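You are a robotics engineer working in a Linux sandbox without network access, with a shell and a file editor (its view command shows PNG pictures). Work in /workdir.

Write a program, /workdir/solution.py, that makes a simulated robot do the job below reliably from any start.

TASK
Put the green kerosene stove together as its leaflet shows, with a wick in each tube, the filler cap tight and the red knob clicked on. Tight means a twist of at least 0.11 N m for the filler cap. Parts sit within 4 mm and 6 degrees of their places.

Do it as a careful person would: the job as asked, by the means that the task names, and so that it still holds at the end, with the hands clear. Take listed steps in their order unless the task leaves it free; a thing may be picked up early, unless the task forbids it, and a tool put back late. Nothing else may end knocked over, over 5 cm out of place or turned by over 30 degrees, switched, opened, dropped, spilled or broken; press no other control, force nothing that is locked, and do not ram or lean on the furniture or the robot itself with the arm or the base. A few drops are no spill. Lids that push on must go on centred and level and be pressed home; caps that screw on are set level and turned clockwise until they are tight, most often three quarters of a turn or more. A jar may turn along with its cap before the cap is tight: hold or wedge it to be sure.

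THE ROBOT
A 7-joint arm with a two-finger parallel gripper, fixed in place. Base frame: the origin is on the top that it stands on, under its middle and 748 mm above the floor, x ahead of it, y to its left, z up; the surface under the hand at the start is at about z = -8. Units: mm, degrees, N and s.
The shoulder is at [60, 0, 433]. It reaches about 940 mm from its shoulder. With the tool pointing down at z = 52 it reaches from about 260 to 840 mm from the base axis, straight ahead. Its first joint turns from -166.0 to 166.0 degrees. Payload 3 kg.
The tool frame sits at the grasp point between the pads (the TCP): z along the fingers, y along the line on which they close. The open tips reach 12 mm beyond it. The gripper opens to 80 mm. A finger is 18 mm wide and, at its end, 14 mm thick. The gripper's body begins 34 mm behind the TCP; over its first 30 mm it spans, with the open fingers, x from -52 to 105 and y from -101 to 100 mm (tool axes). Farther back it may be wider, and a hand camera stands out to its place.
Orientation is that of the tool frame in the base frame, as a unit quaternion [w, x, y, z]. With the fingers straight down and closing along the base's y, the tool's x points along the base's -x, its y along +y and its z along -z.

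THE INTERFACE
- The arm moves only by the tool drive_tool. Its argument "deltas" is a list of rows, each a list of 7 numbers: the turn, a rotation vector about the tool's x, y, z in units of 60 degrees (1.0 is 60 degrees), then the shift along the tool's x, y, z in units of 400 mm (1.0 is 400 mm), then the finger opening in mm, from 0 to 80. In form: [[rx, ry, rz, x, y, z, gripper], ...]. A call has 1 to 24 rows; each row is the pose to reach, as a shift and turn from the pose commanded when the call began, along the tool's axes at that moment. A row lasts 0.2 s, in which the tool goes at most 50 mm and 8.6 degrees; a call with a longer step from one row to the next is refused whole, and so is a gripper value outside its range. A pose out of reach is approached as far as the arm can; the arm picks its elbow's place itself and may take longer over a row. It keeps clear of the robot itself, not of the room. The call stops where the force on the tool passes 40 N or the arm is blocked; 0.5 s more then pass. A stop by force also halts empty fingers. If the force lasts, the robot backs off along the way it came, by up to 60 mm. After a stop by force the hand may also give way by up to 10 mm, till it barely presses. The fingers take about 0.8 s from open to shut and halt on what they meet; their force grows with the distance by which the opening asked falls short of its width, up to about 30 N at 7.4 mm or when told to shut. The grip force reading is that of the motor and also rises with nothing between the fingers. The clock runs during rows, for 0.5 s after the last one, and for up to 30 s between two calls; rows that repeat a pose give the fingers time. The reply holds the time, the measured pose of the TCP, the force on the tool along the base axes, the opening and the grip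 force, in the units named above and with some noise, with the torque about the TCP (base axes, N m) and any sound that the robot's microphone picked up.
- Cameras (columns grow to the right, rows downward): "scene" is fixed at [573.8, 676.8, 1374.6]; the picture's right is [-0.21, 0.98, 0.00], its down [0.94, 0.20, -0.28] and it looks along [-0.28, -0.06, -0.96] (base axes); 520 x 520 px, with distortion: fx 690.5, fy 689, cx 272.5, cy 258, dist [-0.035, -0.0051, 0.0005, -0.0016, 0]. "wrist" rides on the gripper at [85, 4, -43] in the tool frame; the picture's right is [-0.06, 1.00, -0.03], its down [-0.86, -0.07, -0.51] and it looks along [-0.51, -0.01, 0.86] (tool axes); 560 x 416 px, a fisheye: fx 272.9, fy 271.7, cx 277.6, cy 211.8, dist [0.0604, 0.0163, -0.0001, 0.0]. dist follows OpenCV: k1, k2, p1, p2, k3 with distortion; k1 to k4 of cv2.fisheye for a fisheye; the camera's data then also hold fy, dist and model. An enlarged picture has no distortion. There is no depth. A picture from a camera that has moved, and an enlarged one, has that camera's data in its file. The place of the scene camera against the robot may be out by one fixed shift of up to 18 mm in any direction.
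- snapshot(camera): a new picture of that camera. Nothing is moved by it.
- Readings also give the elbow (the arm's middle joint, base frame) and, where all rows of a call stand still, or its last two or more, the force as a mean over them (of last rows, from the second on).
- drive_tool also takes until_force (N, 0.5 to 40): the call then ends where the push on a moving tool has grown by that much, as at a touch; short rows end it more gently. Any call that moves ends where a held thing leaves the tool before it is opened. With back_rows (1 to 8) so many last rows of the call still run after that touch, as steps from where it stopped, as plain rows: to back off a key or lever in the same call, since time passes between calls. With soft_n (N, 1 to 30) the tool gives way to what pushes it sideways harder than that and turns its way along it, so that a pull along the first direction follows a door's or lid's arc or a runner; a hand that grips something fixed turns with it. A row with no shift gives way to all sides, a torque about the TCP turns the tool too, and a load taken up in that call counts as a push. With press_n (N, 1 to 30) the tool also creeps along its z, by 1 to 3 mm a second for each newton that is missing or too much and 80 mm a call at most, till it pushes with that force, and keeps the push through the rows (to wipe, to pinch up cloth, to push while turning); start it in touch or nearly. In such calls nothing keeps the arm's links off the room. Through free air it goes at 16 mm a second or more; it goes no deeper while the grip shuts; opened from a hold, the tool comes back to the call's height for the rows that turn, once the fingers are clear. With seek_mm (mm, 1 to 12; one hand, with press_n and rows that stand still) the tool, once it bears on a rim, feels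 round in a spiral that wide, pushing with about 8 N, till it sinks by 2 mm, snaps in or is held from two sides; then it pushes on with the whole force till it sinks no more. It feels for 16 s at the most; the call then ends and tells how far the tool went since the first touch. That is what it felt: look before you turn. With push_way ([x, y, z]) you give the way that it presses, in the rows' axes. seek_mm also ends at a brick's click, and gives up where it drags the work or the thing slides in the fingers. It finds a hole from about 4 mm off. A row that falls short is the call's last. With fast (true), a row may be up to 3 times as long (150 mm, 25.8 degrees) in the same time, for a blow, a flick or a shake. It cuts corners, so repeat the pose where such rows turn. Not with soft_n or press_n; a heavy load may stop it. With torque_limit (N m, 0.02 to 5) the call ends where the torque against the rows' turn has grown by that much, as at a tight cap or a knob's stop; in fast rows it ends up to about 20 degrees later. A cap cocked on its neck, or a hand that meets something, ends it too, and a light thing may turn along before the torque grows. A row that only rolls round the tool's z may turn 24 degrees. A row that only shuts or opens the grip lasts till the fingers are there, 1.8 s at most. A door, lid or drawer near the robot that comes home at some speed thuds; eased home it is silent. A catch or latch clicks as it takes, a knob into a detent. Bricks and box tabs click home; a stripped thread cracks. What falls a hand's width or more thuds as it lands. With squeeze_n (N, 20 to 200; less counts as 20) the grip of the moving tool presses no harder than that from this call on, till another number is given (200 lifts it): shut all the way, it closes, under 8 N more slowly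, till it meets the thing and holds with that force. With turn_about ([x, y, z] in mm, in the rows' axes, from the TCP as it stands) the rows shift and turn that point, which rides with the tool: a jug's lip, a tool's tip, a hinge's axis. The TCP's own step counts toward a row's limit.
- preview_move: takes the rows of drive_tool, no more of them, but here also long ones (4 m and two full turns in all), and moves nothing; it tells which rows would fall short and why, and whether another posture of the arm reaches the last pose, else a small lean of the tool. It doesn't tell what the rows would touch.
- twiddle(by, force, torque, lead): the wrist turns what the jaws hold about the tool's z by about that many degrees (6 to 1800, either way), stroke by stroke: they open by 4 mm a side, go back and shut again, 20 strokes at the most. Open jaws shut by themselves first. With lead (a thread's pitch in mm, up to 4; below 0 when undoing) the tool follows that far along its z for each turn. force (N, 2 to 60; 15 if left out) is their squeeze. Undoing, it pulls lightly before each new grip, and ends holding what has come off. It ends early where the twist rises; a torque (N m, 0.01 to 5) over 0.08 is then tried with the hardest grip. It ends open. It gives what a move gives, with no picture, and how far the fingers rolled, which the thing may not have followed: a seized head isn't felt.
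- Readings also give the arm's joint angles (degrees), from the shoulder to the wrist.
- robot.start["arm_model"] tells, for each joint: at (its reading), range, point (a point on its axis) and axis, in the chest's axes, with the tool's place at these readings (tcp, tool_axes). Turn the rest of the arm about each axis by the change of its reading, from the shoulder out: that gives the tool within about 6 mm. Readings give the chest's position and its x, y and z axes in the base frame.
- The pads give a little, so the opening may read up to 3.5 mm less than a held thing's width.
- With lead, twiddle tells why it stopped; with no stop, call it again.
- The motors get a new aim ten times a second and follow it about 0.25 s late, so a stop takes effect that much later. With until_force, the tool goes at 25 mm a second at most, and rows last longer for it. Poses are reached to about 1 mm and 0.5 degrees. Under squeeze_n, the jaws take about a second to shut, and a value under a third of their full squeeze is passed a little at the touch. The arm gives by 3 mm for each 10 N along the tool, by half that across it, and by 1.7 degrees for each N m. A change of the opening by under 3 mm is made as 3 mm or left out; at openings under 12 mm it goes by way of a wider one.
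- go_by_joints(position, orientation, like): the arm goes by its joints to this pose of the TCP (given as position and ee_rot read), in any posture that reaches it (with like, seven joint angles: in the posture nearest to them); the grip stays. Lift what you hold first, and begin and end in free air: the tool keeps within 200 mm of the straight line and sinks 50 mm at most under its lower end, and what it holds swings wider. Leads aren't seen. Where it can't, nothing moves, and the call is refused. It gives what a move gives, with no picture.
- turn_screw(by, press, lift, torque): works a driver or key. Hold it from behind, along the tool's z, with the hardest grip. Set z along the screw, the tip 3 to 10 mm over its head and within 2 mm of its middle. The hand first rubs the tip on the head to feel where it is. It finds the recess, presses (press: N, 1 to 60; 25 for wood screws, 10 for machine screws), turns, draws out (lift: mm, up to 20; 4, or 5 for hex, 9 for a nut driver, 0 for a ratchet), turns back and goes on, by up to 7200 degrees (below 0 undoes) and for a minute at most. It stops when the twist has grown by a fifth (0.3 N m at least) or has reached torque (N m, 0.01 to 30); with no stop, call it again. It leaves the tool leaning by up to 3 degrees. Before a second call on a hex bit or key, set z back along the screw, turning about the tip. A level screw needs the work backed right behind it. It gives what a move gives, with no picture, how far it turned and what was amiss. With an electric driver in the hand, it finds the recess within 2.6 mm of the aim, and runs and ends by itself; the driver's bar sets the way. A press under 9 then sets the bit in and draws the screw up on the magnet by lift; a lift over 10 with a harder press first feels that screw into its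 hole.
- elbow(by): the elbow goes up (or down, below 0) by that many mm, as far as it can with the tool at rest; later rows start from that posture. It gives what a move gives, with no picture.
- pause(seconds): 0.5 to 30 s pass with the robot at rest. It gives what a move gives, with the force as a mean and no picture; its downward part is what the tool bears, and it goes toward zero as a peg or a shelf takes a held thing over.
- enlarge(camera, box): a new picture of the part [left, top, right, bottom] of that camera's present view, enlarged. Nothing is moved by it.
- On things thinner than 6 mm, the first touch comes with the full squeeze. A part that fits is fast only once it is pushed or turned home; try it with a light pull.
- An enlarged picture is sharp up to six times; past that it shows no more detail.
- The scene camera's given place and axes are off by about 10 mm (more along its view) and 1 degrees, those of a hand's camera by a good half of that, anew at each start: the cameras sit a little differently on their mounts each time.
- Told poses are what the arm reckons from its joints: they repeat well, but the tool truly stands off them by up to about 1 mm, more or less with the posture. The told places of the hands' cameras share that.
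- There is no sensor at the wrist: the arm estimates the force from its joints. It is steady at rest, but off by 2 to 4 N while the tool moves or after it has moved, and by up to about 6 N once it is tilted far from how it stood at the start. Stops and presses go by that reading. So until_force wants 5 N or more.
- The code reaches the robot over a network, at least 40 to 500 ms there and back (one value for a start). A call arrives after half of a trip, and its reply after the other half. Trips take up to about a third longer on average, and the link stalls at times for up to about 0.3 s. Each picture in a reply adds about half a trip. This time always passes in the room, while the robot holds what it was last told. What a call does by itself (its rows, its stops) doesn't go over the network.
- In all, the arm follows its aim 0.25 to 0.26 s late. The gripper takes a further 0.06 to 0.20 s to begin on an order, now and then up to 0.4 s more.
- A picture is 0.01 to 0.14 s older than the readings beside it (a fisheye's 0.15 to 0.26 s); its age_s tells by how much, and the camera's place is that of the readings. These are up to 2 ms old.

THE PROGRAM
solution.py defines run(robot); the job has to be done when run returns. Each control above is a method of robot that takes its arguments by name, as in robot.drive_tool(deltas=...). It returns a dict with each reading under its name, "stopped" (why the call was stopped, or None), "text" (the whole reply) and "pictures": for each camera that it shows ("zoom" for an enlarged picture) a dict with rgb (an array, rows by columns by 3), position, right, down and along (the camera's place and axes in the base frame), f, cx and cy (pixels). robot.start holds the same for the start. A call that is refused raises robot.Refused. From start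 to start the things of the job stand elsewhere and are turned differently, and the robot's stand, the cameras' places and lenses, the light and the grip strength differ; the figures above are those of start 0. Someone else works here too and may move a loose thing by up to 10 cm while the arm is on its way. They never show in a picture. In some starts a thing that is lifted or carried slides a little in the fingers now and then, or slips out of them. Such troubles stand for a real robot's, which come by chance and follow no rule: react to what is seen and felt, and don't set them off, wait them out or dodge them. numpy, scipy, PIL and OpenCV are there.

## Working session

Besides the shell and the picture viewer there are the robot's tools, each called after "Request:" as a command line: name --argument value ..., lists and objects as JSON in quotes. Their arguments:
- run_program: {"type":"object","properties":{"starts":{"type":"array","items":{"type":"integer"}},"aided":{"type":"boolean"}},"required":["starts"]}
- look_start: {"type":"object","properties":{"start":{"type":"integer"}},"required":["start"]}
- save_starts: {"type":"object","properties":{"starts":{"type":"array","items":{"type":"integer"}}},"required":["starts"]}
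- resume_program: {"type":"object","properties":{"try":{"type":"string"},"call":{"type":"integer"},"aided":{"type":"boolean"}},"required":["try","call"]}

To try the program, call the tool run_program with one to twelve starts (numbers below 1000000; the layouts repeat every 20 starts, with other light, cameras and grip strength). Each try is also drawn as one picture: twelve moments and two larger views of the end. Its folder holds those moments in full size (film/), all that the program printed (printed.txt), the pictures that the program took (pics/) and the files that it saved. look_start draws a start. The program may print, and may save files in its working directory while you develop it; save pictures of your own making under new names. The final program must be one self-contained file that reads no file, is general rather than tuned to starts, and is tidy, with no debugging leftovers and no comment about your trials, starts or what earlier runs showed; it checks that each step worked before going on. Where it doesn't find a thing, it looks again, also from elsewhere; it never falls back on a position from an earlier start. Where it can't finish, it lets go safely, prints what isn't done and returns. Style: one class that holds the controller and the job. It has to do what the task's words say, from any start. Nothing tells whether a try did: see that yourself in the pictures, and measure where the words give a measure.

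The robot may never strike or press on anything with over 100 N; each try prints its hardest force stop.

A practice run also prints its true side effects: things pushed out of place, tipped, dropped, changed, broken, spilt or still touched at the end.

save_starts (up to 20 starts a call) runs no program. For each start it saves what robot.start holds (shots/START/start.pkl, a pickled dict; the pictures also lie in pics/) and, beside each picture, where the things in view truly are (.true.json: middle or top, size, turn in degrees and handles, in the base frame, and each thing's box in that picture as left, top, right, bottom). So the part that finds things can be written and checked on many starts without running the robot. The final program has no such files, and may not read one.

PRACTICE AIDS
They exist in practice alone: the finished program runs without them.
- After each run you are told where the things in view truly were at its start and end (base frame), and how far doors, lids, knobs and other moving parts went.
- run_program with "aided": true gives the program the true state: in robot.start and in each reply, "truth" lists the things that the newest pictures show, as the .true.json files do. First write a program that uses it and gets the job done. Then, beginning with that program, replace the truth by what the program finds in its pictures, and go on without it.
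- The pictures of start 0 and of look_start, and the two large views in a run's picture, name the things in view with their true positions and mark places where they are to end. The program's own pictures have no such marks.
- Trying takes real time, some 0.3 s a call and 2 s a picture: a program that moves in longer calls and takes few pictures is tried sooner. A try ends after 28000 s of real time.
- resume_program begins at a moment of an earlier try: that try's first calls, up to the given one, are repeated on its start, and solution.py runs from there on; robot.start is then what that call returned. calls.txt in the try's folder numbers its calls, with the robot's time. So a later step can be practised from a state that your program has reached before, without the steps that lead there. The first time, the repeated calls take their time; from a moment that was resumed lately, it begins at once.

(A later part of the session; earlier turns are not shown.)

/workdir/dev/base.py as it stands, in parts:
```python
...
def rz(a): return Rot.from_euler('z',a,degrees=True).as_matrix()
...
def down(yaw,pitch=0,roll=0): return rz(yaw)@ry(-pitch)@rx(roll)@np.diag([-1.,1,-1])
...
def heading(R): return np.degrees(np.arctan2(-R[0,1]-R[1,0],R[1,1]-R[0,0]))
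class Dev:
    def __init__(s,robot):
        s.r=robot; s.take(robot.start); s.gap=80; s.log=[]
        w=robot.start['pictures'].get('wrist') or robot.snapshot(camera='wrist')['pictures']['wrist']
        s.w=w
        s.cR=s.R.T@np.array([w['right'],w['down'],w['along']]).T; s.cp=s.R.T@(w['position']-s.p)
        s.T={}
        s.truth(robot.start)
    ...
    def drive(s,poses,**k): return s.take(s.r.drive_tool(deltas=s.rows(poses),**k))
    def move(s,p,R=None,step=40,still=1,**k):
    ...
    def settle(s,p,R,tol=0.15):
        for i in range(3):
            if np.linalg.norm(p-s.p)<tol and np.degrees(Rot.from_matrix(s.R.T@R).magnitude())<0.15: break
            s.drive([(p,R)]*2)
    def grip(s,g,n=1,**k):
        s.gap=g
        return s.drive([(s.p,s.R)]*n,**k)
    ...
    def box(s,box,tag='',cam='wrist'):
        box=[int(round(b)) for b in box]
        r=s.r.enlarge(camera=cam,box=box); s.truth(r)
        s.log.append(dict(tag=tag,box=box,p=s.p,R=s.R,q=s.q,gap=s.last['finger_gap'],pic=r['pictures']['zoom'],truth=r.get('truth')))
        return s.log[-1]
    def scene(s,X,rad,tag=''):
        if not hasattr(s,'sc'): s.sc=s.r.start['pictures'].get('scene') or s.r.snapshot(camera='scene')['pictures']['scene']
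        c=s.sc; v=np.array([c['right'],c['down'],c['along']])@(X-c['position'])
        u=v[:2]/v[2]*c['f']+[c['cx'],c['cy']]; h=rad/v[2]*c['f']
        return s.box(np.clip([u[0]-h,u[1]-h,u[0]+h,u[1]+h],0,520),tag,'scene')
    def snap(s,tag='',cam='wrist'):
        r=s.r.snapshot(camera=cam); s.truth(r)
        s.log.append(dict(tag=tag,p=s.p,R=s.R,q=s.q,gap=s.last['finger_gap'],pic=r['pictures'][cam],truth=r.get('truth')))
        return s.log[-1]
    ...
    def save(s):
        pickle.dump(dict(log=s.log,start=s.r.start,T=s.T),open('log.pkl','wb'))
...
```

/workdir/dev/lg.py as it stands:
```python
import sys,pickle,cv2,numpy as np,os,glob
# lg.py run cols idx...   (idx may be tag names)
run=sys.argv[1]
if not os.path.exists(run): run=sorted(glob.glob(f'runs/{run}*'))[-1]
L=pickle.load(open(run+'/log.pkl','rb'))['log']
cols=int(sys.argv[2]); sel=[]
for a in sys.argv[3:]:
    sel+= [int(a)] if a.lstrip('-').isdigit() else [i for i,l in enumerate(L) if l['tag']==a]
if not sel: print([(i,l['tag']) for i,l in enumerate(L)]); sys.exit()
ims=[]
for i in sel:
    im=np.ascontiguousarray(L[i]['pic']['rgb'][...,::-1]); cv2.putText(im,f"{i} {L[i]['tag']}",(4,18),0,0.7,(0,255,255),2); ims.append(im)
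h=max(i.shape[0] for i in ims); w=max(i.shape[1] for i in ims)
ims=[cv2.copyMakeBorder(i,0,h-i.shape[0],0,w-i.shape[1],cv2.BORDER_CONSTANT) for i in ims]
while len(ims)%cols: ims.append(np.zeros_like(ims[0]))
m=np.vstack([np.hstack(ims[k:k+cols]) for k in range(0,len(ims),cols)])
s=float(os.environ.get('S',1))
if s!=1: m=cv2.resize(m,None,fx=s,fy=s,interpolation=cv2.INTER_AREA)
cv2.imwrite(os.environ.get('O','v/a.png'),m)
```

View /workdir/v/a.png

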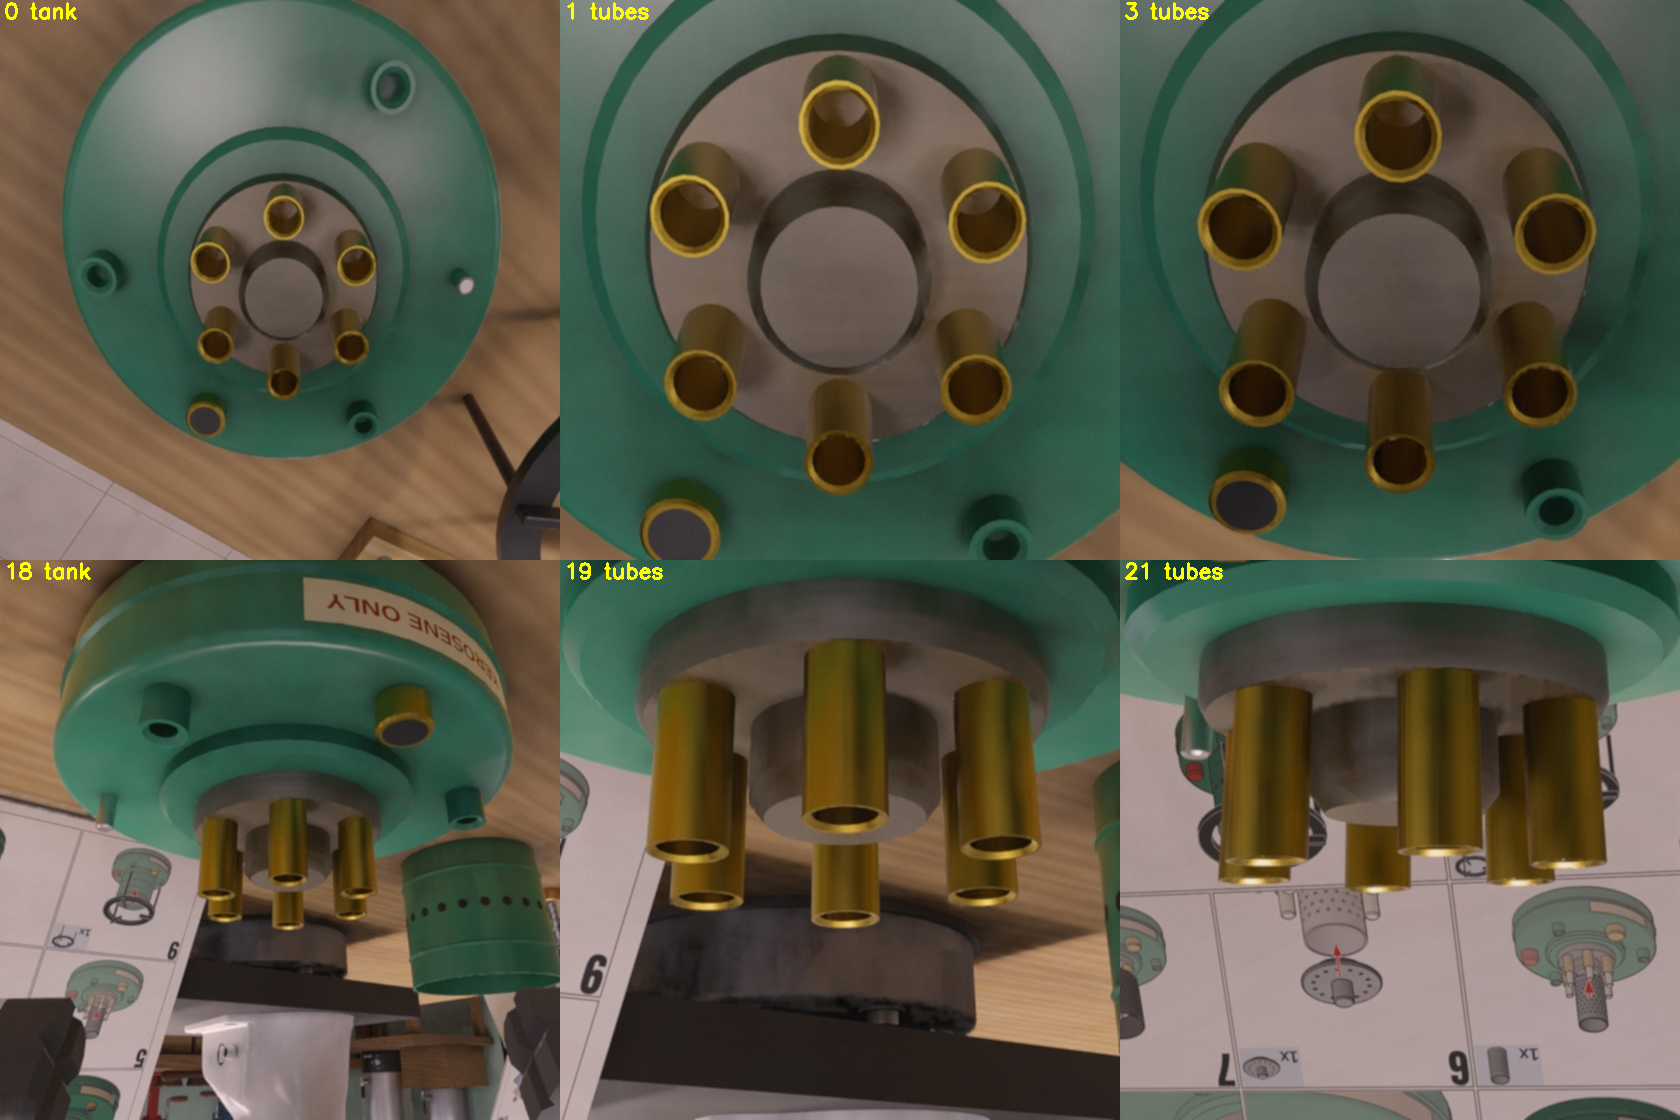

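View /workdir/v/b.png

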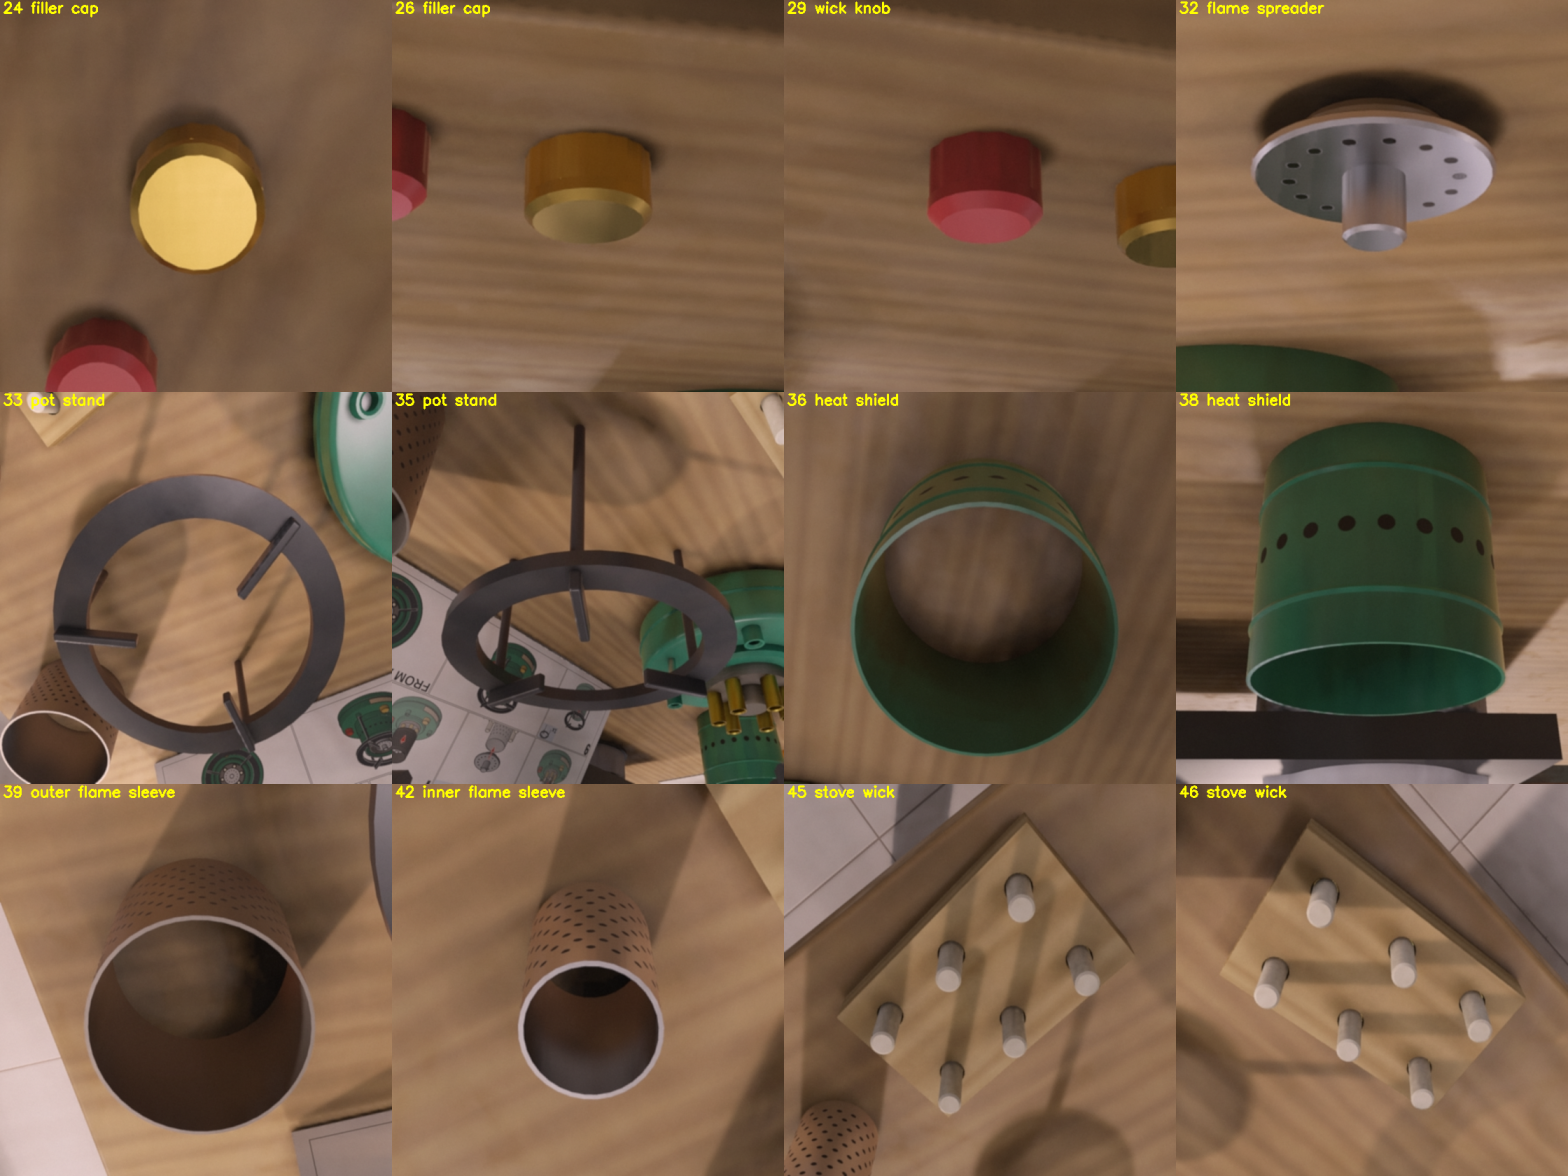

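```bash
cd /workdir; cat > dev/fit0.py <<'E'
import sys; sys.path.insert(0,'dev')
from base import *
from scipy.optimize import least_squares
import glob
def load(run):
    return pickle.load(open(sorted(glob.glob(f'runs/{run}*'))[-1]+'/log.pkl','rb'))
def campose(l,he):
    p=l['pic']; Rc=np.array([p['right'],p['down'],p['along']]).T
    Rc=Rot.from_matrix(Rc).as_matrix()
    R=l['R']
    return p['position']+R@he[:3], R@Rot.from_rotvec(he[3:6],degrees=True).as_matrix()@R.T@Rc
def proj(l,pose,X):
    c=(X-pose[0])@pose[1]; p=l['pic']
    return c[...,:2]/c[...,2:]*p['f']+[p['cx'],p['cy']]
def samp(im,u):
    sh=u.shape[:-1]; u=u.reshape(-1,u.shape[-2],2).astype(np.float32)
    return cv2.remap(im,u,None,cv2.INTER_LINEAR,borderMode=cv2.BORDER_REPLICATE).reshape(*sh,-1)
def edges(l,u,t,reach):
    if 'im' not in l: l['im']=cv2.GaussianBlur(l['pic']['rgb'].astype(np.float32),(0,0),0.8)
    t=t/np.linalg.norm(t,axis=1,keepdims=True); n=np.c_[t[:,1],-t[:,0]]
    s=np.arange(-reach-1,reach+1.01,0.5)
    pr=sum(samp(l['im'],u[:,None]+n[:,None]*s[None,:,None]+k*t[:,None]) for k in(-1.5,0,1.5))/3
    g=np.linalg.norm(pr[:,2:]-pr[:,:-2],axis=2); s=s[1:-1]
    pk=(g[:,1:-1]>=g[:,:-2])&(g[:,1:-1]>g[:,2:])
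    sc=np.where(pk,np.minimum(g[:,1:-1],12)*np.exp(-(s[1:-1]/reach)**2),0)
    i=sc.argmax(1)+1; r=np.arange(len(u)); a,b,c=g[r,i-1],g[r,i],g[r,i+1]
    o=s[i]+0.25*(a-c)/np.minimum(a-2*b+c,-1e-6)
    ok=(sc.max(1)>1.5)&(u>3).all(1)&(u<556).all(1)
    return u+n*np.where(ok,o,0)[:,None],n,ok*np.minimum(b/8,1)
def ring(c,r,n=24,ph=0):
    a=np.arange(n)*2*np.pi/n+ph
    return np.asarray(c)+r*np.c_[np.cos(a),np.sin(a),0*a]
def pol(r,a,z): return np.array([r*np.cos(np.radians(a)),r*np.sin(np.radians(a)),z])
def rect(l,pose,c,half,mm,ax=np.eye(3)):
    g=np.arange(-half,half+1e-6,mm); X=np.asarray(c)+g[None,:,None]*ax[0]-g[:,None,None]*ax[1]
    return cv2.remap(l['pic']['rgb'],proj(l,pose,X).astype(np.float32),None,cv2.INTER_CUBIC)
def draw(l,pose,X,sc=1):
    im=cv2.resize(l['pic']['rgb'][...,::-1],None,fx=sc,fy=sc,interpolation=cv2.INTER_CUBIC)
    for u in (proj(l,pose,X)+.5)*sc-.5: cv2.circle(im,tuple(np.round(u*16).astype(int)),12,(255,255,0),-1,cv2.LINE_AA,4)
    return im
E
cat > dev/g1.py <<'E'
from fit0 import *
D=load('003'); L=D['log']
use=[i for i in range(24) if i not in (20,21)]
def tubes(g,ph=0): return np.vstack([ring(pol(g[0],60*k,107),r,24,ph) for k in range(6) for r in g[1:3]])
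def place(P,t): return P@rz(t[3]).T+t[:3]
t=np.array([415,299,-5,99.]); g=np.array([31,7.5,6.])
ims=[]
for i in (3,5,9,15):
    im=rect(L[i],campose(L[i],np.zeros(6)),[415,299,102],45,0.2,rz(99).T)[...,::-1].copy()
    for k in range(-40,41,10): cv2.line(im,(225+5*k,220),(225+5*k,230),(255,255,0)); cv2.line(im,(220,225+5*k),(230,225+5*k),(255,255,0))
    ims.append(im)
cv2.imwrite('v/a.png',np.hstack(ims))
E
python3 dev/g1.py
```

```text
(no output)
```

View /workdir/v/a.png

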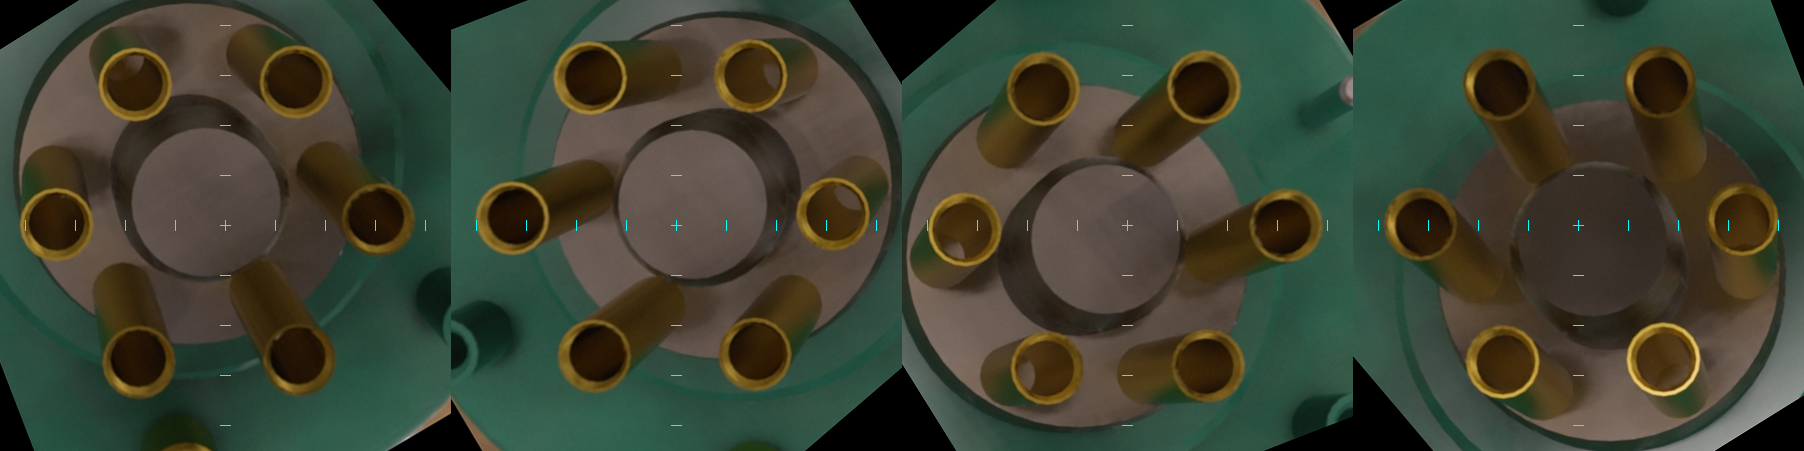

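```bash
cd /workdir; cat > dev/g1.py <<'E'
from fit0 import *
np.set_printoptions(precision=2,suppress=True,linewidth=150)
D=load('003'); L=D['log']
def tubes(g,ph=0): return np.vstack([ring(pol(g[0],60*k,107+z),r,24,ph) for k in range(6) for r,z in ((g[1],0),(g[2],g[3]))])
def place(P,t): return P@rz(t[3]).T+t[:3]
t=np.array([415,299,-5,99.6]); g=np.array([32,7.2,5.6,-1.2]); he=np.zeros(6)
def measure(i,P,P2,pose):
    l=L[i]; u=proj(l,pose,P); tt=proj(l,pose,P2)-u
    edges(l,u,tt,2)
    gx=cv2.Sobel(l['im'],-1,1,0)/8; gy=cv2.Sobel(l['im'],-1,0,1)/8
    n=np.c_[tt[:,1],-tt[:,0]]; n/=np.linalg.norm(n,axis=1,keepdims=True)
    sh=np.stack(np.meshgrid(np.arange(-25,26),np.arange(-25,26)),-1).reshape(-1,1,2)
    U=u[None]+sh
    G=np.linalg.norm(samp(gx,U)*n[:,:1]+samp(gy,U)*n[:,1:],axis=2)
    return sh[np.minimum(G,10).mean(1).argmax(),0]
for rnd in range(3):
    use=[1,3,5,7,9,11,13,15,23]+([17,19] if rnd else [])
    obs={}
    for i in use:
        l=L[i]; pose=campose(l,he); P=place(tubes(g),t); P2=place(tubes(g,.01),t)
        sh=measure(i,P,P2,pose)
        u0=proj(l,pose,P); tt=proj(l,pose,P2)-u0; u=u0+sh; c=(u0-u0.mean(0))/200
        for reach in (4,3,2,2):
            e,n,w=edges(l,u,tt,reach)
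            A=np.c_[n,n[:,:1]*c,n[:,1:]*c]; a=least_squares(lambda a:w*(A@a-((e-u0)*n).sum(1)),np.r_[sh,0,0,0,0],loss='cauchy',f_scale=.7).x
            u=u0+a[:2]+np.c_[c@a[2:4],c@a[4:]]
        obs[i]=(e,n,w)
    def res(x):
        t,g,he=x[:4],x[4:8],x[8:14]; dv=x[14:].reshape(-1,6); P=place(tubes(g),t); out=[]
        for k,i in enumerate(use):
            e,n,w=obs[i]; out.append(w*((proj(L[i],campose(L[i],he+dv[k]),P)-e)*n).sum(1))
        r=np.concatenate(out); r=np.sign(r)*np.sqrt(2*(np.sqrt(1+r**2)-1))
        return np.r_[r,(dv/[.2,.2,.2,.05,.05,.05]).ravel()]
    x=least_squares(res,np.r_[t,g,he,np.zeros(6*len(use))]).x
    t,g,he=x[:4],x[4:8],x[8:14]; print(t,g,he,np.std(res(x)))
print(x[14:].reshape(-1,6))
pickle.dump((t,g,he,dict(zip(use,x[14:].reshape(-1,6)))),open('dev/ba003.pkl','wb'))
dv=dict(zip(use,x[14:].reshape(-1,6)))
def grid(im,mm,step=10):
    im=im[...,::-1].copy(); c=im.shape[0]//2; o=im.copy()
    for k in range(-200,201,step):
        v=int(round(c+k/mm)); cv2.line(o,(v,0),(v,9999),(255,255,0) if k%50 else (0,0,255)); cv2.line(o,(0,v),(9999,v),(255,255,0) if k%50 else (0,0,255))
    return cv2.addWeighted(im,.7,o,.3,0)
pose=campose(L[18],he+dv[19]); d=t[:3]-pose[0]; d[2]=0; d/=np.linalg.norm(d)
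cv2.imwrite('v/a.png',grid(rect(L[18],pose,t[:3]+[0,0,50],110,0.2,np.array([[d[1],-d[0],0],[0,0,1]])),0.2)[150:950])
E
python3 dev/g1.py
```

```text
[414.41 298.29  -5.04  99.46] [31.83  7.2   5.55 -1.16] [ 0.04  1.88  2.42  0.15 -0.42  0.36] 0.40279018102810915
[414.4  298.3   -5.11  99.41] [31.85  7.2   5.55 -1.07] [ 0.06  1.92  2.3   0.14 -0.41  0.41] 0.4592697283219224
[414.39 298.31  -5.17  99.4 ] [31.88  7.21  5.54 -1.02] [ 0.12  1.96  2.19  0.14 -0.41  0.43] 0.43951131372794006
[[ 0.03  0.03 -0.01 -0.01 -0.01  0.  ]
 [ 0.05 -0.08 -0.01  0.02 -0.03 -0.01]
 [ 0.07  0.04 -0.08 -0.02 -0.01  0.  ]
 [ 0.   -0.09 -0.19  0.02 -0.02  0.01]
 [-0.05  0.06  0.2  -0.01  0.01  0.  ]
 [-0.12 -0.11  0.3   0.06  0.01 -0.  ]
 [-0.02  0.03  0.16 -0.01  0.04 -0.02]
 [ 0.02  0.03 -0.13 -0.   -0.03  0.01]
 [ 0.12  0.08 -0.06 -0.02  0.01 -0.02]
 [-0.04  0.06 -0.12 -0.01 -0.01  0.02]
 [-0.06 -0.05 -0.05 -0.    0.03  0.01]]
```

View /workdir/v/a.png

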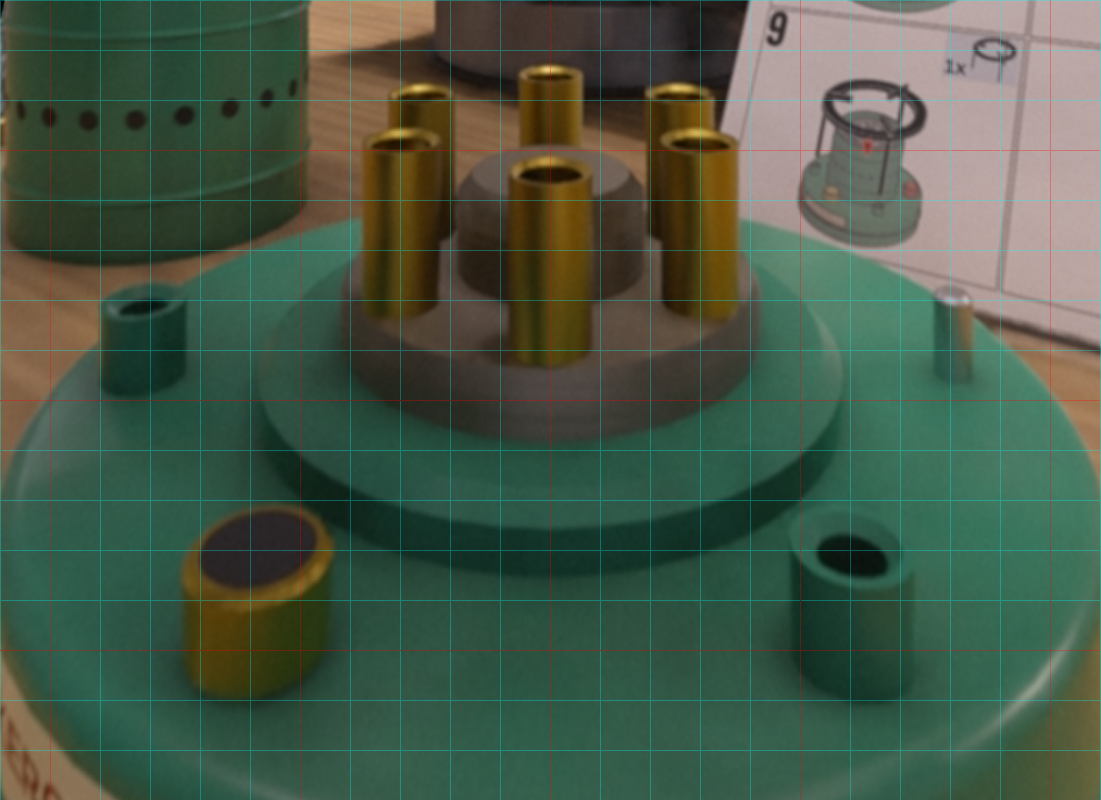

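```bash
cd /workdir; cat > dev/g2.py <<'E'
from fit0 import *
from scipy.ndimage import maximum_filter
from scipy.optimize import minimize
np.set_printoptions(precision=2,suppress=True,linewidth=150)
D=load('003'); L=D['log']; t,g,he,dv=pickle.load(open('dev/ba003.pkl','rb'))
for i,l in enumerate(L):
    l['pose']=campose(l,he+dv.get(i|1,0)) if i<24 else campose(l,he)
    im=cv2.GaussianBlur(l['pic']['rgb'].astype(np.float32),(0,0),0.8); l['gx']=cv2.Sobel(im,-1,1,0)/8; l['gy']=cv2.Sobel(im,-1,0,1)/8
a=np.arange(48)*2*np.pi/48; E=np.c_[np.cos(a),np.sin(a),0*a]; Tn=np.c_[-np.sin(a),np.cos(a),0*a]
def score(views,C,r):
    X=C[:,None]+r[:,None,None]*E; s=0
    for i in views:
        l=L[i]; u=proj(l,l['pose'],X); tt=proj(l,l['pose'],X+.01*Tn)-u; tt/=np.linalg.norm(tt,axis=2,keepdims=True)
        gx,gy=samp(l['gx'],u),samp(l['gy'],u)
        G=np.linalg.norm(gx*tt[...,1:]-gy*tt[...,:1],axis=2)-np.linalg.norm(gx*tt[...,:1]+gy*tt[...,1:],axis=2)
        G=np.maximum(G,0)*((u>0)&(u<559)).all(2)
        s=s+(G/(G+3)).mean(1)
    return s/len(views)
def profile(name,views,c,rr,zz,n=8,ref=None):
    R,Z=np.meshgrid(np.arange(*rr),np.arange(*zz)); C=np.c_[np.tile(c[:2],(R.size,1)),Z.ravel()+t[2]]
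    S=np.concatenate([score(views,C[k:k+5000],R.ravel()[k:k+5000]) for k in range(0,R.size,5000)]).reshape(R.shape)
    pk=np.argwhere(S==maximum_filter(S,(5,3))); pk=sorted(pk,key=lambda p:-S[tuple(p)])[:n]
    print(name); seen=[]
    for p in pk:
        p=tuple(p); x0=np.r_[c[:2],Z[p]+t[2],R[p]]
        o=minimize(lambda x:-score(views,x[None,:3],x[3:])[0],x0,method='Nelder-Mead',options=dict(initial_simplex=np.vstack([x0,x0+.3*np.eye(4)]),xatol=.01,fatol=1e-4))
        x=o.x
        if any(np.abs(x-y).max()<.3 for y in seen): continue
        seen.append(x)
        q=rz(-t[3])@(x[:3]-t[:3])
        print(f'   r {x[3]:.2f} z {q[2]:.2f} score {-o.fun:.2f} xy {x[:2]} polar {np.hypot(*q[:2]):.2f} {np.degrees(np.arctan2(q[1],q[0])):.2f}')
def centre(views,c,r,z,w=3):
    G=np.stack(np.meshgrid(np.arange(-w,w+.1,.5),np.arange(-w,w+.1,.5),z,r),-1).reshape(-1,4); C=G[:,:3]+np.r_[c[:2],t[2]]
    S=np.concatenate([score(views,C[k:k+5000],G[k:k+5000,3]) for k in range(0,len(G),5000)]); return C[S.argmax()]
if __name__=='__main__':
    tv=[0,2,4,6,8,10,12,14,16,18,22]
    W=lambda r,a:rz(t[3])@pol(r,a,0)+t[:3]
    profile('axis',tv,t,(8,103,.5),(0,108,1),22)
    profile('tube',[i+1 for i in tv],W(31.88,0),(4,9,.2),(70,110,.5),6)
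    for n,a_,r0,r in (('neck',-90,77,[8,9,10]),('spindle',30,80,[2,2.5,3,3.5]),('sock',90,81,[5,8]),('sock',210,81,[5,8]),('sock',330,81,[5,8])):
        c=centre(tv,W(r0,a_),r,np.arange(58,74,1.),4); profile(n,tv,c,(1.5,12,.2),(45,75,.5),5)
    T=D['T']
    for n,v,r,z,rr,zz in (('filler cap',24,[12,12.5,13],[15],(8,16,.2),(-1,17,.4)),('wick knob',27,[9.5,10,10.5],[17],(8,16,.2),(-1,19,.4)),('flame spreader',30,[6,6.5,7],[26],(4,29,.2),(-1,28,.4)),('pot stand',33,[89,89.5,90],[120,122,124,126],(65,93,.3),(110,134,.5)),('heat shield',36,[57,58,59],[106],(54,62,.2),(98,110,.4)),('outer flame sleeve',39,[43,44,45],[93],(40,47,.2),(88,98,.4)),('inner flame sleeve',42,[20,21,21.5],[79],(17,24,.2),(74,84,.4)),('stove wick',45,[3.5,4,4.5],[55],(2,8,.15),(20,60,.4))):
        vs=[v,v+1,v+2]; c=centre(vs,np.array(T[n][0]['centre']),r,z); profile(n,vs,c,rr,zz,6)
E
python3 dev/g2.py
```

```text
axis
   r 15.65 z 95.69 score 0.75 xy [414.3  298.22] polar 0.13 126.04
   r 99.20 z 52.18 score 0.74 xy [414.45 298.25] polar 0.08 -147.61
   r 39.84 z 77.29 score 0.59 xy [414.4 298.2] polar 0.11 172.18
   r 56.47 z 62.56 score 0.54 xy [414.42 298.3 ] polar 0.03 -122.03
   r 52.68 z 66.15 score 0.52 xy [414.31 298.23] polar 0.12 125.06
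   r 41.84 z 73.27 score 0.51 xy [414.3  298.22] polar 0.13 123.50
   r 19.07 z 91.18 score 0.49 xy [414.36 298.2 ] polar 0.11 153.62
   r 56.97 z 56.85 score 0.47 xy [414.6  298.34] polar 0.21 -91.89
   r 18.50 z 77.36 score 0.47 xy [414.46 298.25] polar 0.09 -141.18
   r 41.67 z 67.09 score 0.47 xy [414.41 298.52] polar 0.21 -15.38
   r 26.29 z 106.68 score 0.33 xy [414.45 298.42] polar 0.13 -36.65
   r 24.60 z 106.95 score 0.32 xy [414.47 298.08] polar 0.24 -171.28
   r 38.12 z 107.16 score 0.33 xy [414.85 297.57] polar 0.87 -157.75
   r 37.08 z 105.97 score 0.32 xy [414.3  298.65] polar 0.35 6.04
   r 39.05 z 64.79 score 0.30 xy [414.45 298.79] polar 0.49 -15.58
   r 42.52 z 95.46 score 0.29 xy [414.58 298.31] polar 0.19 -98.10
   r 89.25 z 70.23 score 0.29 xy [414.3  298.32] polar 0.09 71.44
   r 38.93 z 49.19 score 0.30 xy [413.83 298.48] polar 0.58 63.82
   r 23.25 z 79.15 score 0.28 xy [414.36 298.08] polar 0.23 161.89
   r 45.55 z 93.04 score 0.28 xy [414.64 298.42] polar 0.26 -75.84
   r 42.27 z 80.49 score 0.36 xy [414.9  300.85] polar 2.59 -20.70
   r 43.19 z 86.04 score 0.27 xy [414.36 298.89] polar 0.58 -6.41
tube
   r 7.18 z 106.94 score 0.82 xy [409.18 329.76] polar 31.88 0.02
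   r 5.53 z 106.15 score 0.82 xy [409.14 329.74] polar 31.86 0.09
   r 6.86 z 107.20 score 0.77 xy [409.03 330.11] polar 32.24 0.17
   r 7.09 z 77.25 score 0.37 xy [409.15 329.74] polar 31.87 0.07
   r 7.38 z 93.01 score 0.24 xy [409.27 329.76] polar 31.86 -0.15
   r 7.38 z 83.41 score 0.24 xy [409.02 329.77] polar 31.91 0.30
neck
   r 7.63 z 68.20 score 0.88 xy [492.81 311.28] polar 79.48 -90.00
   r 9.79 z 67.02 score 0.83 xy [492.99 311.41] polar 79.68 -89.93
   r 8.83 z 69.40 score 0.79 xy [493.04 311.44] polar 79.73 -89.92
   r 10.79 z 58.27 score 0.57 xy [493.07 311.41] polar 79.76 -89.94
   r 10.54 z 56.59 score 0.58 xy [493.04 311.86] polar 79.81 -89.62
spindle
   r 2.71 z 71.91 score 0.82 xy [363.36 360.31] polar 80.31 30.06
   r 3.20 z 70.96 score 0.81 xy [363.37 360.6 ] polar 80.52 29.93
   r 3.74 z 55.37 score 0.51 xy [363.55 360.24] polar 80.13 29.99
   r 4.20 z 64.02 score 0.31 xy [363.27 360.54] polar 80.54 30.01
   r 3.59 z 54.95 score 0.50 xy [362.99 360.58] polar 80.75 30.14
sock
   r 4.67 z 68.00 score 0.69 xy [333.99 285.02] polar 81.49 89.99
   r 6.51 z 70.47 score 0.62 xy [334.01 285.01] polar 81.48 90.00
   r 8.24 z 69.90 score 0.57 xy [334.02 285.06] polar 81.46 89.97
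   r 5.50 z 67.46 score 0.61 xy [334.9  285.19] polar 80.57 89.98
   r 8.62 z 55.93 score 0.43 xy [334.15 285.03] polar 81.33 90.00
sock
   r 4.65 z 68.07 score 0.81 xy [465.91 235.44] polar 81.29 -150.06
   r 6.51 z 70.02 score 0.76 xy [466.07 235.31] polar 81.48 -150.04
   r 8.27 z 69.86 score 0.66 xy [466.02 235.37] polar 81.41 -150.03
   r 6.16 z 65.43 score 0.64 xy [465.73 235.22] polar 81.34 -150.26
   r 6.28 z 64.83 score 0.64 xy [466.01 235.2 ] polar 81.53 -150.12
sock
   r 4.66 z 68.11 score 0.82 xy [442.98 374.39] polar 81.27 -29.99
   r 6.40 z 70.10 score 0.74 xy [443.04 374.61] polar 81.50 -29.98
   r 8.20 z 69.97 score 0.64 xy [443.02 374.46] polar 81.35 -30.00
   r 8.59 z 55.72 score 0.49 xy [443.12 374.49] polar 81.42 -30.06
   r 7.53 z 52.46 score 0.47 xy [442.72 374.25] polar 81.05 -29.85
filler cap
   r 11.95 z 14.79 score 0.78 xy [555.58 128.7 ] polar 220.68 -149.62
   r 13.78 z 12.98 score 0.61 xy [555.59 128.72] polar 220.67 -149.61
   r 13.69 z 0.20 score 0.37 xy [555.62 128.64] polar 220.76 -149.62
   r 15.33 z 6.52 score 0.31 xy [555.6  128.78] polar 220.63 -149.60
   r 15.03 z 0.25 score 0.33 xy [556.51 127.55] polar 222.16 -149.63
   r 15.59 z 0.44 score 0.30 xy [556.28 128.05] polar 221.64 -149.59
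wick knob
   r 9.67 z 16.31 score 0.70 xy [558.04 176.2 ] polar 188.54 -139.76
   r 12.45 z 13.52 score 0.66 xy [558.06 176.21] polar 188.54 -139.75
   r 12.07 z -0.54 score 0.32 xy [558.08 176.19] polar 188.57 -139.76
   r 11.82 z 10.50 score 0.32 xy [558.   176.43] polar 188.35 -139.72
   r 10.46 z 18.40 score 0.34 xy [557.88 176.59] polar 188.16 -139.70
   r 15.63 z 1.11 score 0.27 xy [557.94 176.46] polar 188.29 -139.72
flame spreader
   r 25.87 z 10.93 score 0.89 xy [536.04 -49.63] polar 368.60 -170.12
   r 6.00 z 25.79 score 0.85 xy [536.09 -49.66] polar 368.64 -170.12
   r 6.95 z 24.94 score 0.81 xy [536.09 -49.65] polar 368.63 -170.12
   r 26.69 z 8.34 score 0.70 xy [535.93 -49.51] polar 368.44 -170.13
   r 26.63 z 10.19 score 0.75 xy [536.43 -49.79] polar 368.87 -170.07
   r 27.54 z 6.16 score 0.44 xy [536.01 -49.34] polar 368.31 -170.11
pot stand
   r 89.40 z 120.31 score 0.77 xy [364.12 508.21] polar 215.84 4.07
   r 70.03 z 120.24 score 0.69 xy [364.12 508.23] polar 215.85 4.07
   r 69.61 z 112.07 score 0.65 xy [363.92 508.02] polar 215.70 4.14
   r 92.32 z 114.75 score 0.41 xy [363.73 508.28] polar 216.00 4.17
   r 90.13 z 111.91 score 0.39 xy [363.77 507.91] polar 215.63 4.18
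   r 67.24 z 117.08 score 0.36 xy [364.3  508.17] polar 215.76 4.03
heat shield
   r 57.42 z 106.01 score 0.85 xy [334.41  23.57] polar 286.15 154.37
   r 59.17 z 105.64 score 0.82 xy [334.43  23.64] polar 286.07 154.37
   r 59.07 z 106.78 score 0.80 xy [334.66  23.51] polar 286.13 154.42
   r 61.41 z 98.82 score 0.42 xy [334.39  23.68] polar 286.05 154.36
   r 56.48 z 98.02 score 0.25 xy [334.24  23.89] polar 285.89 154.32
   r 54.47 z 103.95 score 0.19 xy [334.45  24.04] polar 285.69 154.35
outer flame sleeve
   r 42.74 z 92.51 score 0.84 xy [304.1  661.95] polar 380.00 7.48
   r 42.50 z 94.05 score 0.83 xy [304.4  662.08] polar 380.04 7.43
   r 46.23 z 88.04 score 0.38 xy [304.3  661.94] polar 379.93 7.45
   r 45.20 z 99.57 score 0.32 xy [301.94 662.52] polar 381.18 7.76
   r 46.34 z 93.44 score 0.12 xy [304.14 661.83] polar 379.87 7.48
   r 46.67 z 92.72 score 0.12 xy [303.85 662.1 ] polar 380.21 7.51
inner flame sleeve
   r 19.37 z 78.33 score 0.96 xy [500.9 632.6] polar 345.30 -23.90
   r 20.93 z 78.24 score 0.92 xy [500.89 632.59] polar 345.29 -23.90
   r 19.89 z 80.78 score 0.86 xy [500.87 632.76] polar 345.45 -23.89
   r 20.32 z 76.01 score 0.85 xy [500.93 632.73] polar 345.44 -23.90
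   r 21.99 z 73.66 score 0.52 xy [501.58 633.16] polar 346.01 -23.99
   r 24.09 z 80.72 score 0.10 xy [501.51 632.34] polar 345.21 -24.01
stove wick
   r 4.98 z 54.27 score 0.86 xy [561.57 484.52] polar 237.35 -47.72
   r 6.26 z 24.27 score 0.55 xy [561.48 484.58] polar 237.34 -47.69
   r 5.66 z 23.75 score 0.51 xy [561.27 485.14] polar 237.65 -47.57
   r 5.04 z 24.55 score 0.50 xy [561.48 484.43] polar 237.22 -47.71
   r 5.75 z 26.78 score 0.47 xy [561.77 484.89] polar 237.76 -47.70
```

```bash
cd /workdir
cat > dev/e2.py <<'E'
def show(d,tag):
    r=d.last; ex=[l for l in r['text'].split('\n') if not l.startswith(('time','position','ee_rot','contact_f','ft_t','finger_','joint','elbow','chest'))]
    print(tag,'t',r['time'],'p',r['position'],'h %.1f'%heading(d.R),'F',r['contact_force'],'M',r['ft_torque'],'gap',r['finger_gap'],r['finger_force'],ex)
def pick(d,xy,z,h,gap,tag,pitch=0):
    R=down(h,pitch); d.move(np.r_[d.p[:2],max(d.p[2],240)]); d.gap=gap
    d.move(np.r_[xy,240],R); d.move(np.r_[xy,z+30],R); d.settle(np.r_[xy,z+30],R); d.move(np.r_[xy,z],R,step=10); d.settle(np.r_[xy,z],R); show(d,tag+' at')
    d.grip(0); show(d,tag+' gripped'); d.snap(tag+' grip')
    d.move(d.p+[0,0,40],R,step=10); show(d,tag+' lifted')
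    d.snap(tag+' lift')
def pol(r,a): return r*np.array([np.cos(np.radians(a)),np.sin(np.radians(a))])
def run(robot):
    d=Dev(robot); s=.926; z0=-5.17; tk=np.array([414.39,298.31]); ty=99.4
    d.grip(0); show(d,'shut'); d.box([200,290,356,416],'shut'); d.snap('shut'); d.grip(20); d.box([200,290,356,416],'g20'); d.scene(d.p+[0,0,50],130,'hand')
    pick(d,[555.58,128.7],z0+12+7,60,50,'cap'); d.box([200,290,356,416],'capin')
    n=tk+pol(86*s,ty-90); R=down(ty+90+20)
    d.move(np.r_[d.p[:2],160]); d.move(np.r_[n,160],R); d.move(np.r_[n,z0+75*s+19+6],R); d.settle(np.r_[n,z0+75*s+19+6],R); show(d,'over neck'); d.snap('overneck'); d.scene(d.p,130,'overneck')
    d.move(d.p-[0,0,20],R,step=1,until_force=6); show(d,'on neck'); d.scene(d.p,40,'onneck'); print(d.T['filler cap'])
    for k in range(14):
        h=heading(d.R)
        d.drive([(d.p,down(h-a)) for a in range(5,46,5)],press_n=5,torque_limit=0.2); show(d,'turned'); st=d.last['stopped']
        d.scene(d.p,40,'turn'); print(d.T['filler cap'])
        d.grip(38)
        if st: break
        d.move(np.r_[n,d.p[2]],R); d.settle(np.r_[n,d.p[2]],R); d.grip(0); show(d,'regrip')
    d.move(d.p+[0,0,80])
    d.save()
E
cat dev/base.py dev/e2.py > solution.py
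```

```text
(no output)
```

Request:
run_program --starts '[10]' --aided true

```text
start 10: the program ran to its end; ended at 123 s after 83 calls; force stops 0; side effects: none; picture: runs/004_start10/film.png
truly, at the start (base frame, mm): stove tank middle [415.0, 299.0, 49.0], turned 99.0 degrees; stove wick middle [562.0, 485.0, 25.0], turned -165.0 degrees; stove wick middle [524.0, 477.0, 25.0], turned -122.0 degrees; stove wick middle [554.0, 523.0, 25.0], turned 91.0 degrees; stove wick middle [516.0, 515.0, 25.0], turned 4.0 degrees; stove wick middle [547.0, 561.0, 25.0], turned -168.0 degrees; stove wick middle [508.0, 553.0, 25.0], turned -88.0 degrees; inner flame sleeve middle [501.0, 633.0, 34.0], turned 25.0 degrees; outer flame sleeve middle [303.0, 662.0, 41.0], turned 31.0 degrees; flame spreader middle [536.0, -49.0, 8.0], turned -42.0 degrees; heat shield middle [335.0, 24.0, 48.0], turned 9.0 degrees; pot stand middle [364.0, 508.0, 61.0], turned 94.0 degrees; filler cap middle [556.0, 129.0, 2.0], turned 19.0 degrees; wick knob middle [558.0, 177.0, 3.0], turned -103.0 degrees
truly, at the end (base frame, mm): stove tank middle [414.0, 298.0, 49.0], turned 99.0 degrees; stove wick middle [562.0, 485.0, 25.0], turned -165.0 degrees; stove wick middle [524.0, 477.0, 25.0], turned -122.0 degrees; stove wick middle [554.0, 523.0, 25.0], turned 91.0 degrees; stove wick middle [516.0, 515.0, 25.0], turned 4.0 degrees; stove wick middle [547.0, 561.0, 25.0], turned -168.0 degrees; stove wick middle [508.0, 553.0, 25.0], turned -88.0 degrees; inner flame sleeve middle [501.0, 633.0, 34.0], turned 25.0 degrees; outer flame sleeve middle [303.0, 662.0, 41.0], turned 31.0 degrees; flame spreader middle [536.0, -49.0, 8.0], turned -42.0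 degrees; heat shield middle [335.0, 24.0, 48.0], turned 9.0 degrees; pot stand middle [364.0, 508.0, 61.0], turned 94.0 degrees; filler cap middle [493.0, 311.0, 63.0], turned -117.0 degrees; wick knob middle [558.0, 177.0, 3.0], turned -103.0 degrees; wick holder middle [535.0, 519.0, 7.0], turned 101.0 degrees; stove leaflet middle [122.0, 418.0, 125.0], turned 94.0 degrees
, 311.0, 64.0], 'size': [28.0, 28.0, 15.0], 'yaw': 122.0, 'tilt': 0, 'foot_top_z': [57.0, 72.0]}]
regrip t 54.8 p [492.4, 311.8, 74.9] h -150.5 F [-0.4, -1.2, -0.1] M [-0.04, -0.1, -0.07] gap 26.9 28.1 ['mean force: [-0.23, -0.99, -0.09]']
turned t 57.5 p [492.6, 311.6, 74.6] h 164.7 F [-1.6, -2.2, 5.6] M [-0.22, -0.02, -0.02] gap 26.9 27.4 []
[{'name': 'filler cap', 'centre': [492.0, 312.0, 64.0], 'size': [28.0, 28.0, 15.0], 'yaw': 77.0, 'tilt': 0, 'foot_top_z': [57.0, 71.0]}]
regrip t 67.4 p [492.8, 310.9, 72.7] h -150.5 F [0.3, -0.4, 1.1] M [0.03, -0.15, 0.06] gap 26.8 27.5 ['mean force: [0.13, 0.05, 0.89]']
turned t 70.1 p [492.8, 310.8, 72.7] h 164.5 F [-1.2, -1.0, 2.6] M [-0.17, -0.12, -0.17] gap 26.7 27.4 []
[{'name': 'filler cap', 'centre': [493.0, 311.0, 64.0], 'size': [28.0, 28.0, 15.0], 'yaw': 31.0, 'tilt': 0, 'foot_top_z': [56.0, 71.0]}]
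regrip t 79.8 p [493.4, 310.9, 71.2] h -151.0 F [-0.6, -1.6, -0.7] M [0.14, -0.15, -0.14] gap 27.0 28.2 ['mean force: [-0.42, -1.8, -0.67]']
turned t 83.3 p [493.4, 310.4, 70.9] h 164.3 F [-1.2, -0.7, 6.0] M [-0.11, 0.07, -0.17] gap 27.0 28.4 []
[{'name': 'filler cap', 'centre': [493.0, 311.0, 63.0], 'size': [28.0, 28.0, 15.0], 'yaw': -13.0, 'tilt': 0, 'foot_top_z': [56.0, 71.0]}]
regrip t 92.9 p [492.5, 311.2, 69.0] h -150.5 F [1.2, -0.9, 0.4] M [-0.06, 0.14, -0.04] gap 26.9 27.5 ['mean force: [0.9, -0.55, 0.41]']
turned t 95.5 p [492.6, 311.3, 68.8] h 164.6 F [-0.8, -2.2, 4.3] M [-0.16, -0.15, -0.21] gap 26.9 28.2 []
[{'name': 'filler cap', 'centre': [493.0, 312.0, 63.0], 'size': [28.0, 28.0, 15.0], 'yaw': -59.0, 'tilt': 0, 'foot_top_z': [56.0, 71.0]}]
regrip t 104.8 p [492.7, 311.0, 67.7] h -150.6 F [0.0, 0.9, -0.4] M [-0.18, -0.25, -0.02] gap 27.0 28.2 ['mean force: [-0.02, 0.83, -0.39]']
turned t 107.5 p [492.7, 311.0, 67.4] h 164.4 F [-2.7, -2.6, 7.7] M [-0.08, -0.08, 0.01] gap 27.0 28.1 []
[{'name': 'filler cap', 'centre': [493.0, 311.0, 63.0], 'size': [28.0, 28.0, 15.0], 'yaw': -103.0, 'tilt': 0, 'foot_top_z': [56.0, 70.0]}]
regrip t 117.1 p [492.6, 311.1, 63.4] h -151.0 F [-0.2, -1.1, -0.2] M [0.08, -0.21, -0.22] gap 27.0 28.3 ['mean force: [-0.44, -1.05, -0.3]']
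turned t 119.0 p [492.6, 311.1, 63.3] h -164.6 F [-0.7, -0.4, 1.5] M [-0.06, -0.1, -0.05] gap 27.0 28.3 ['stopped in row 4: the torque grew by the amount asked; the commanded pose is now the measured one']
[{'name': 'filler cap', 'centre': [493.0, 311.0, 63.0], 'size': [28.0, 28.0, 15.0], 'yaw': -117.0, 'tilt': 0, 'foot_top_z': [56.0, 70.0]}]
```

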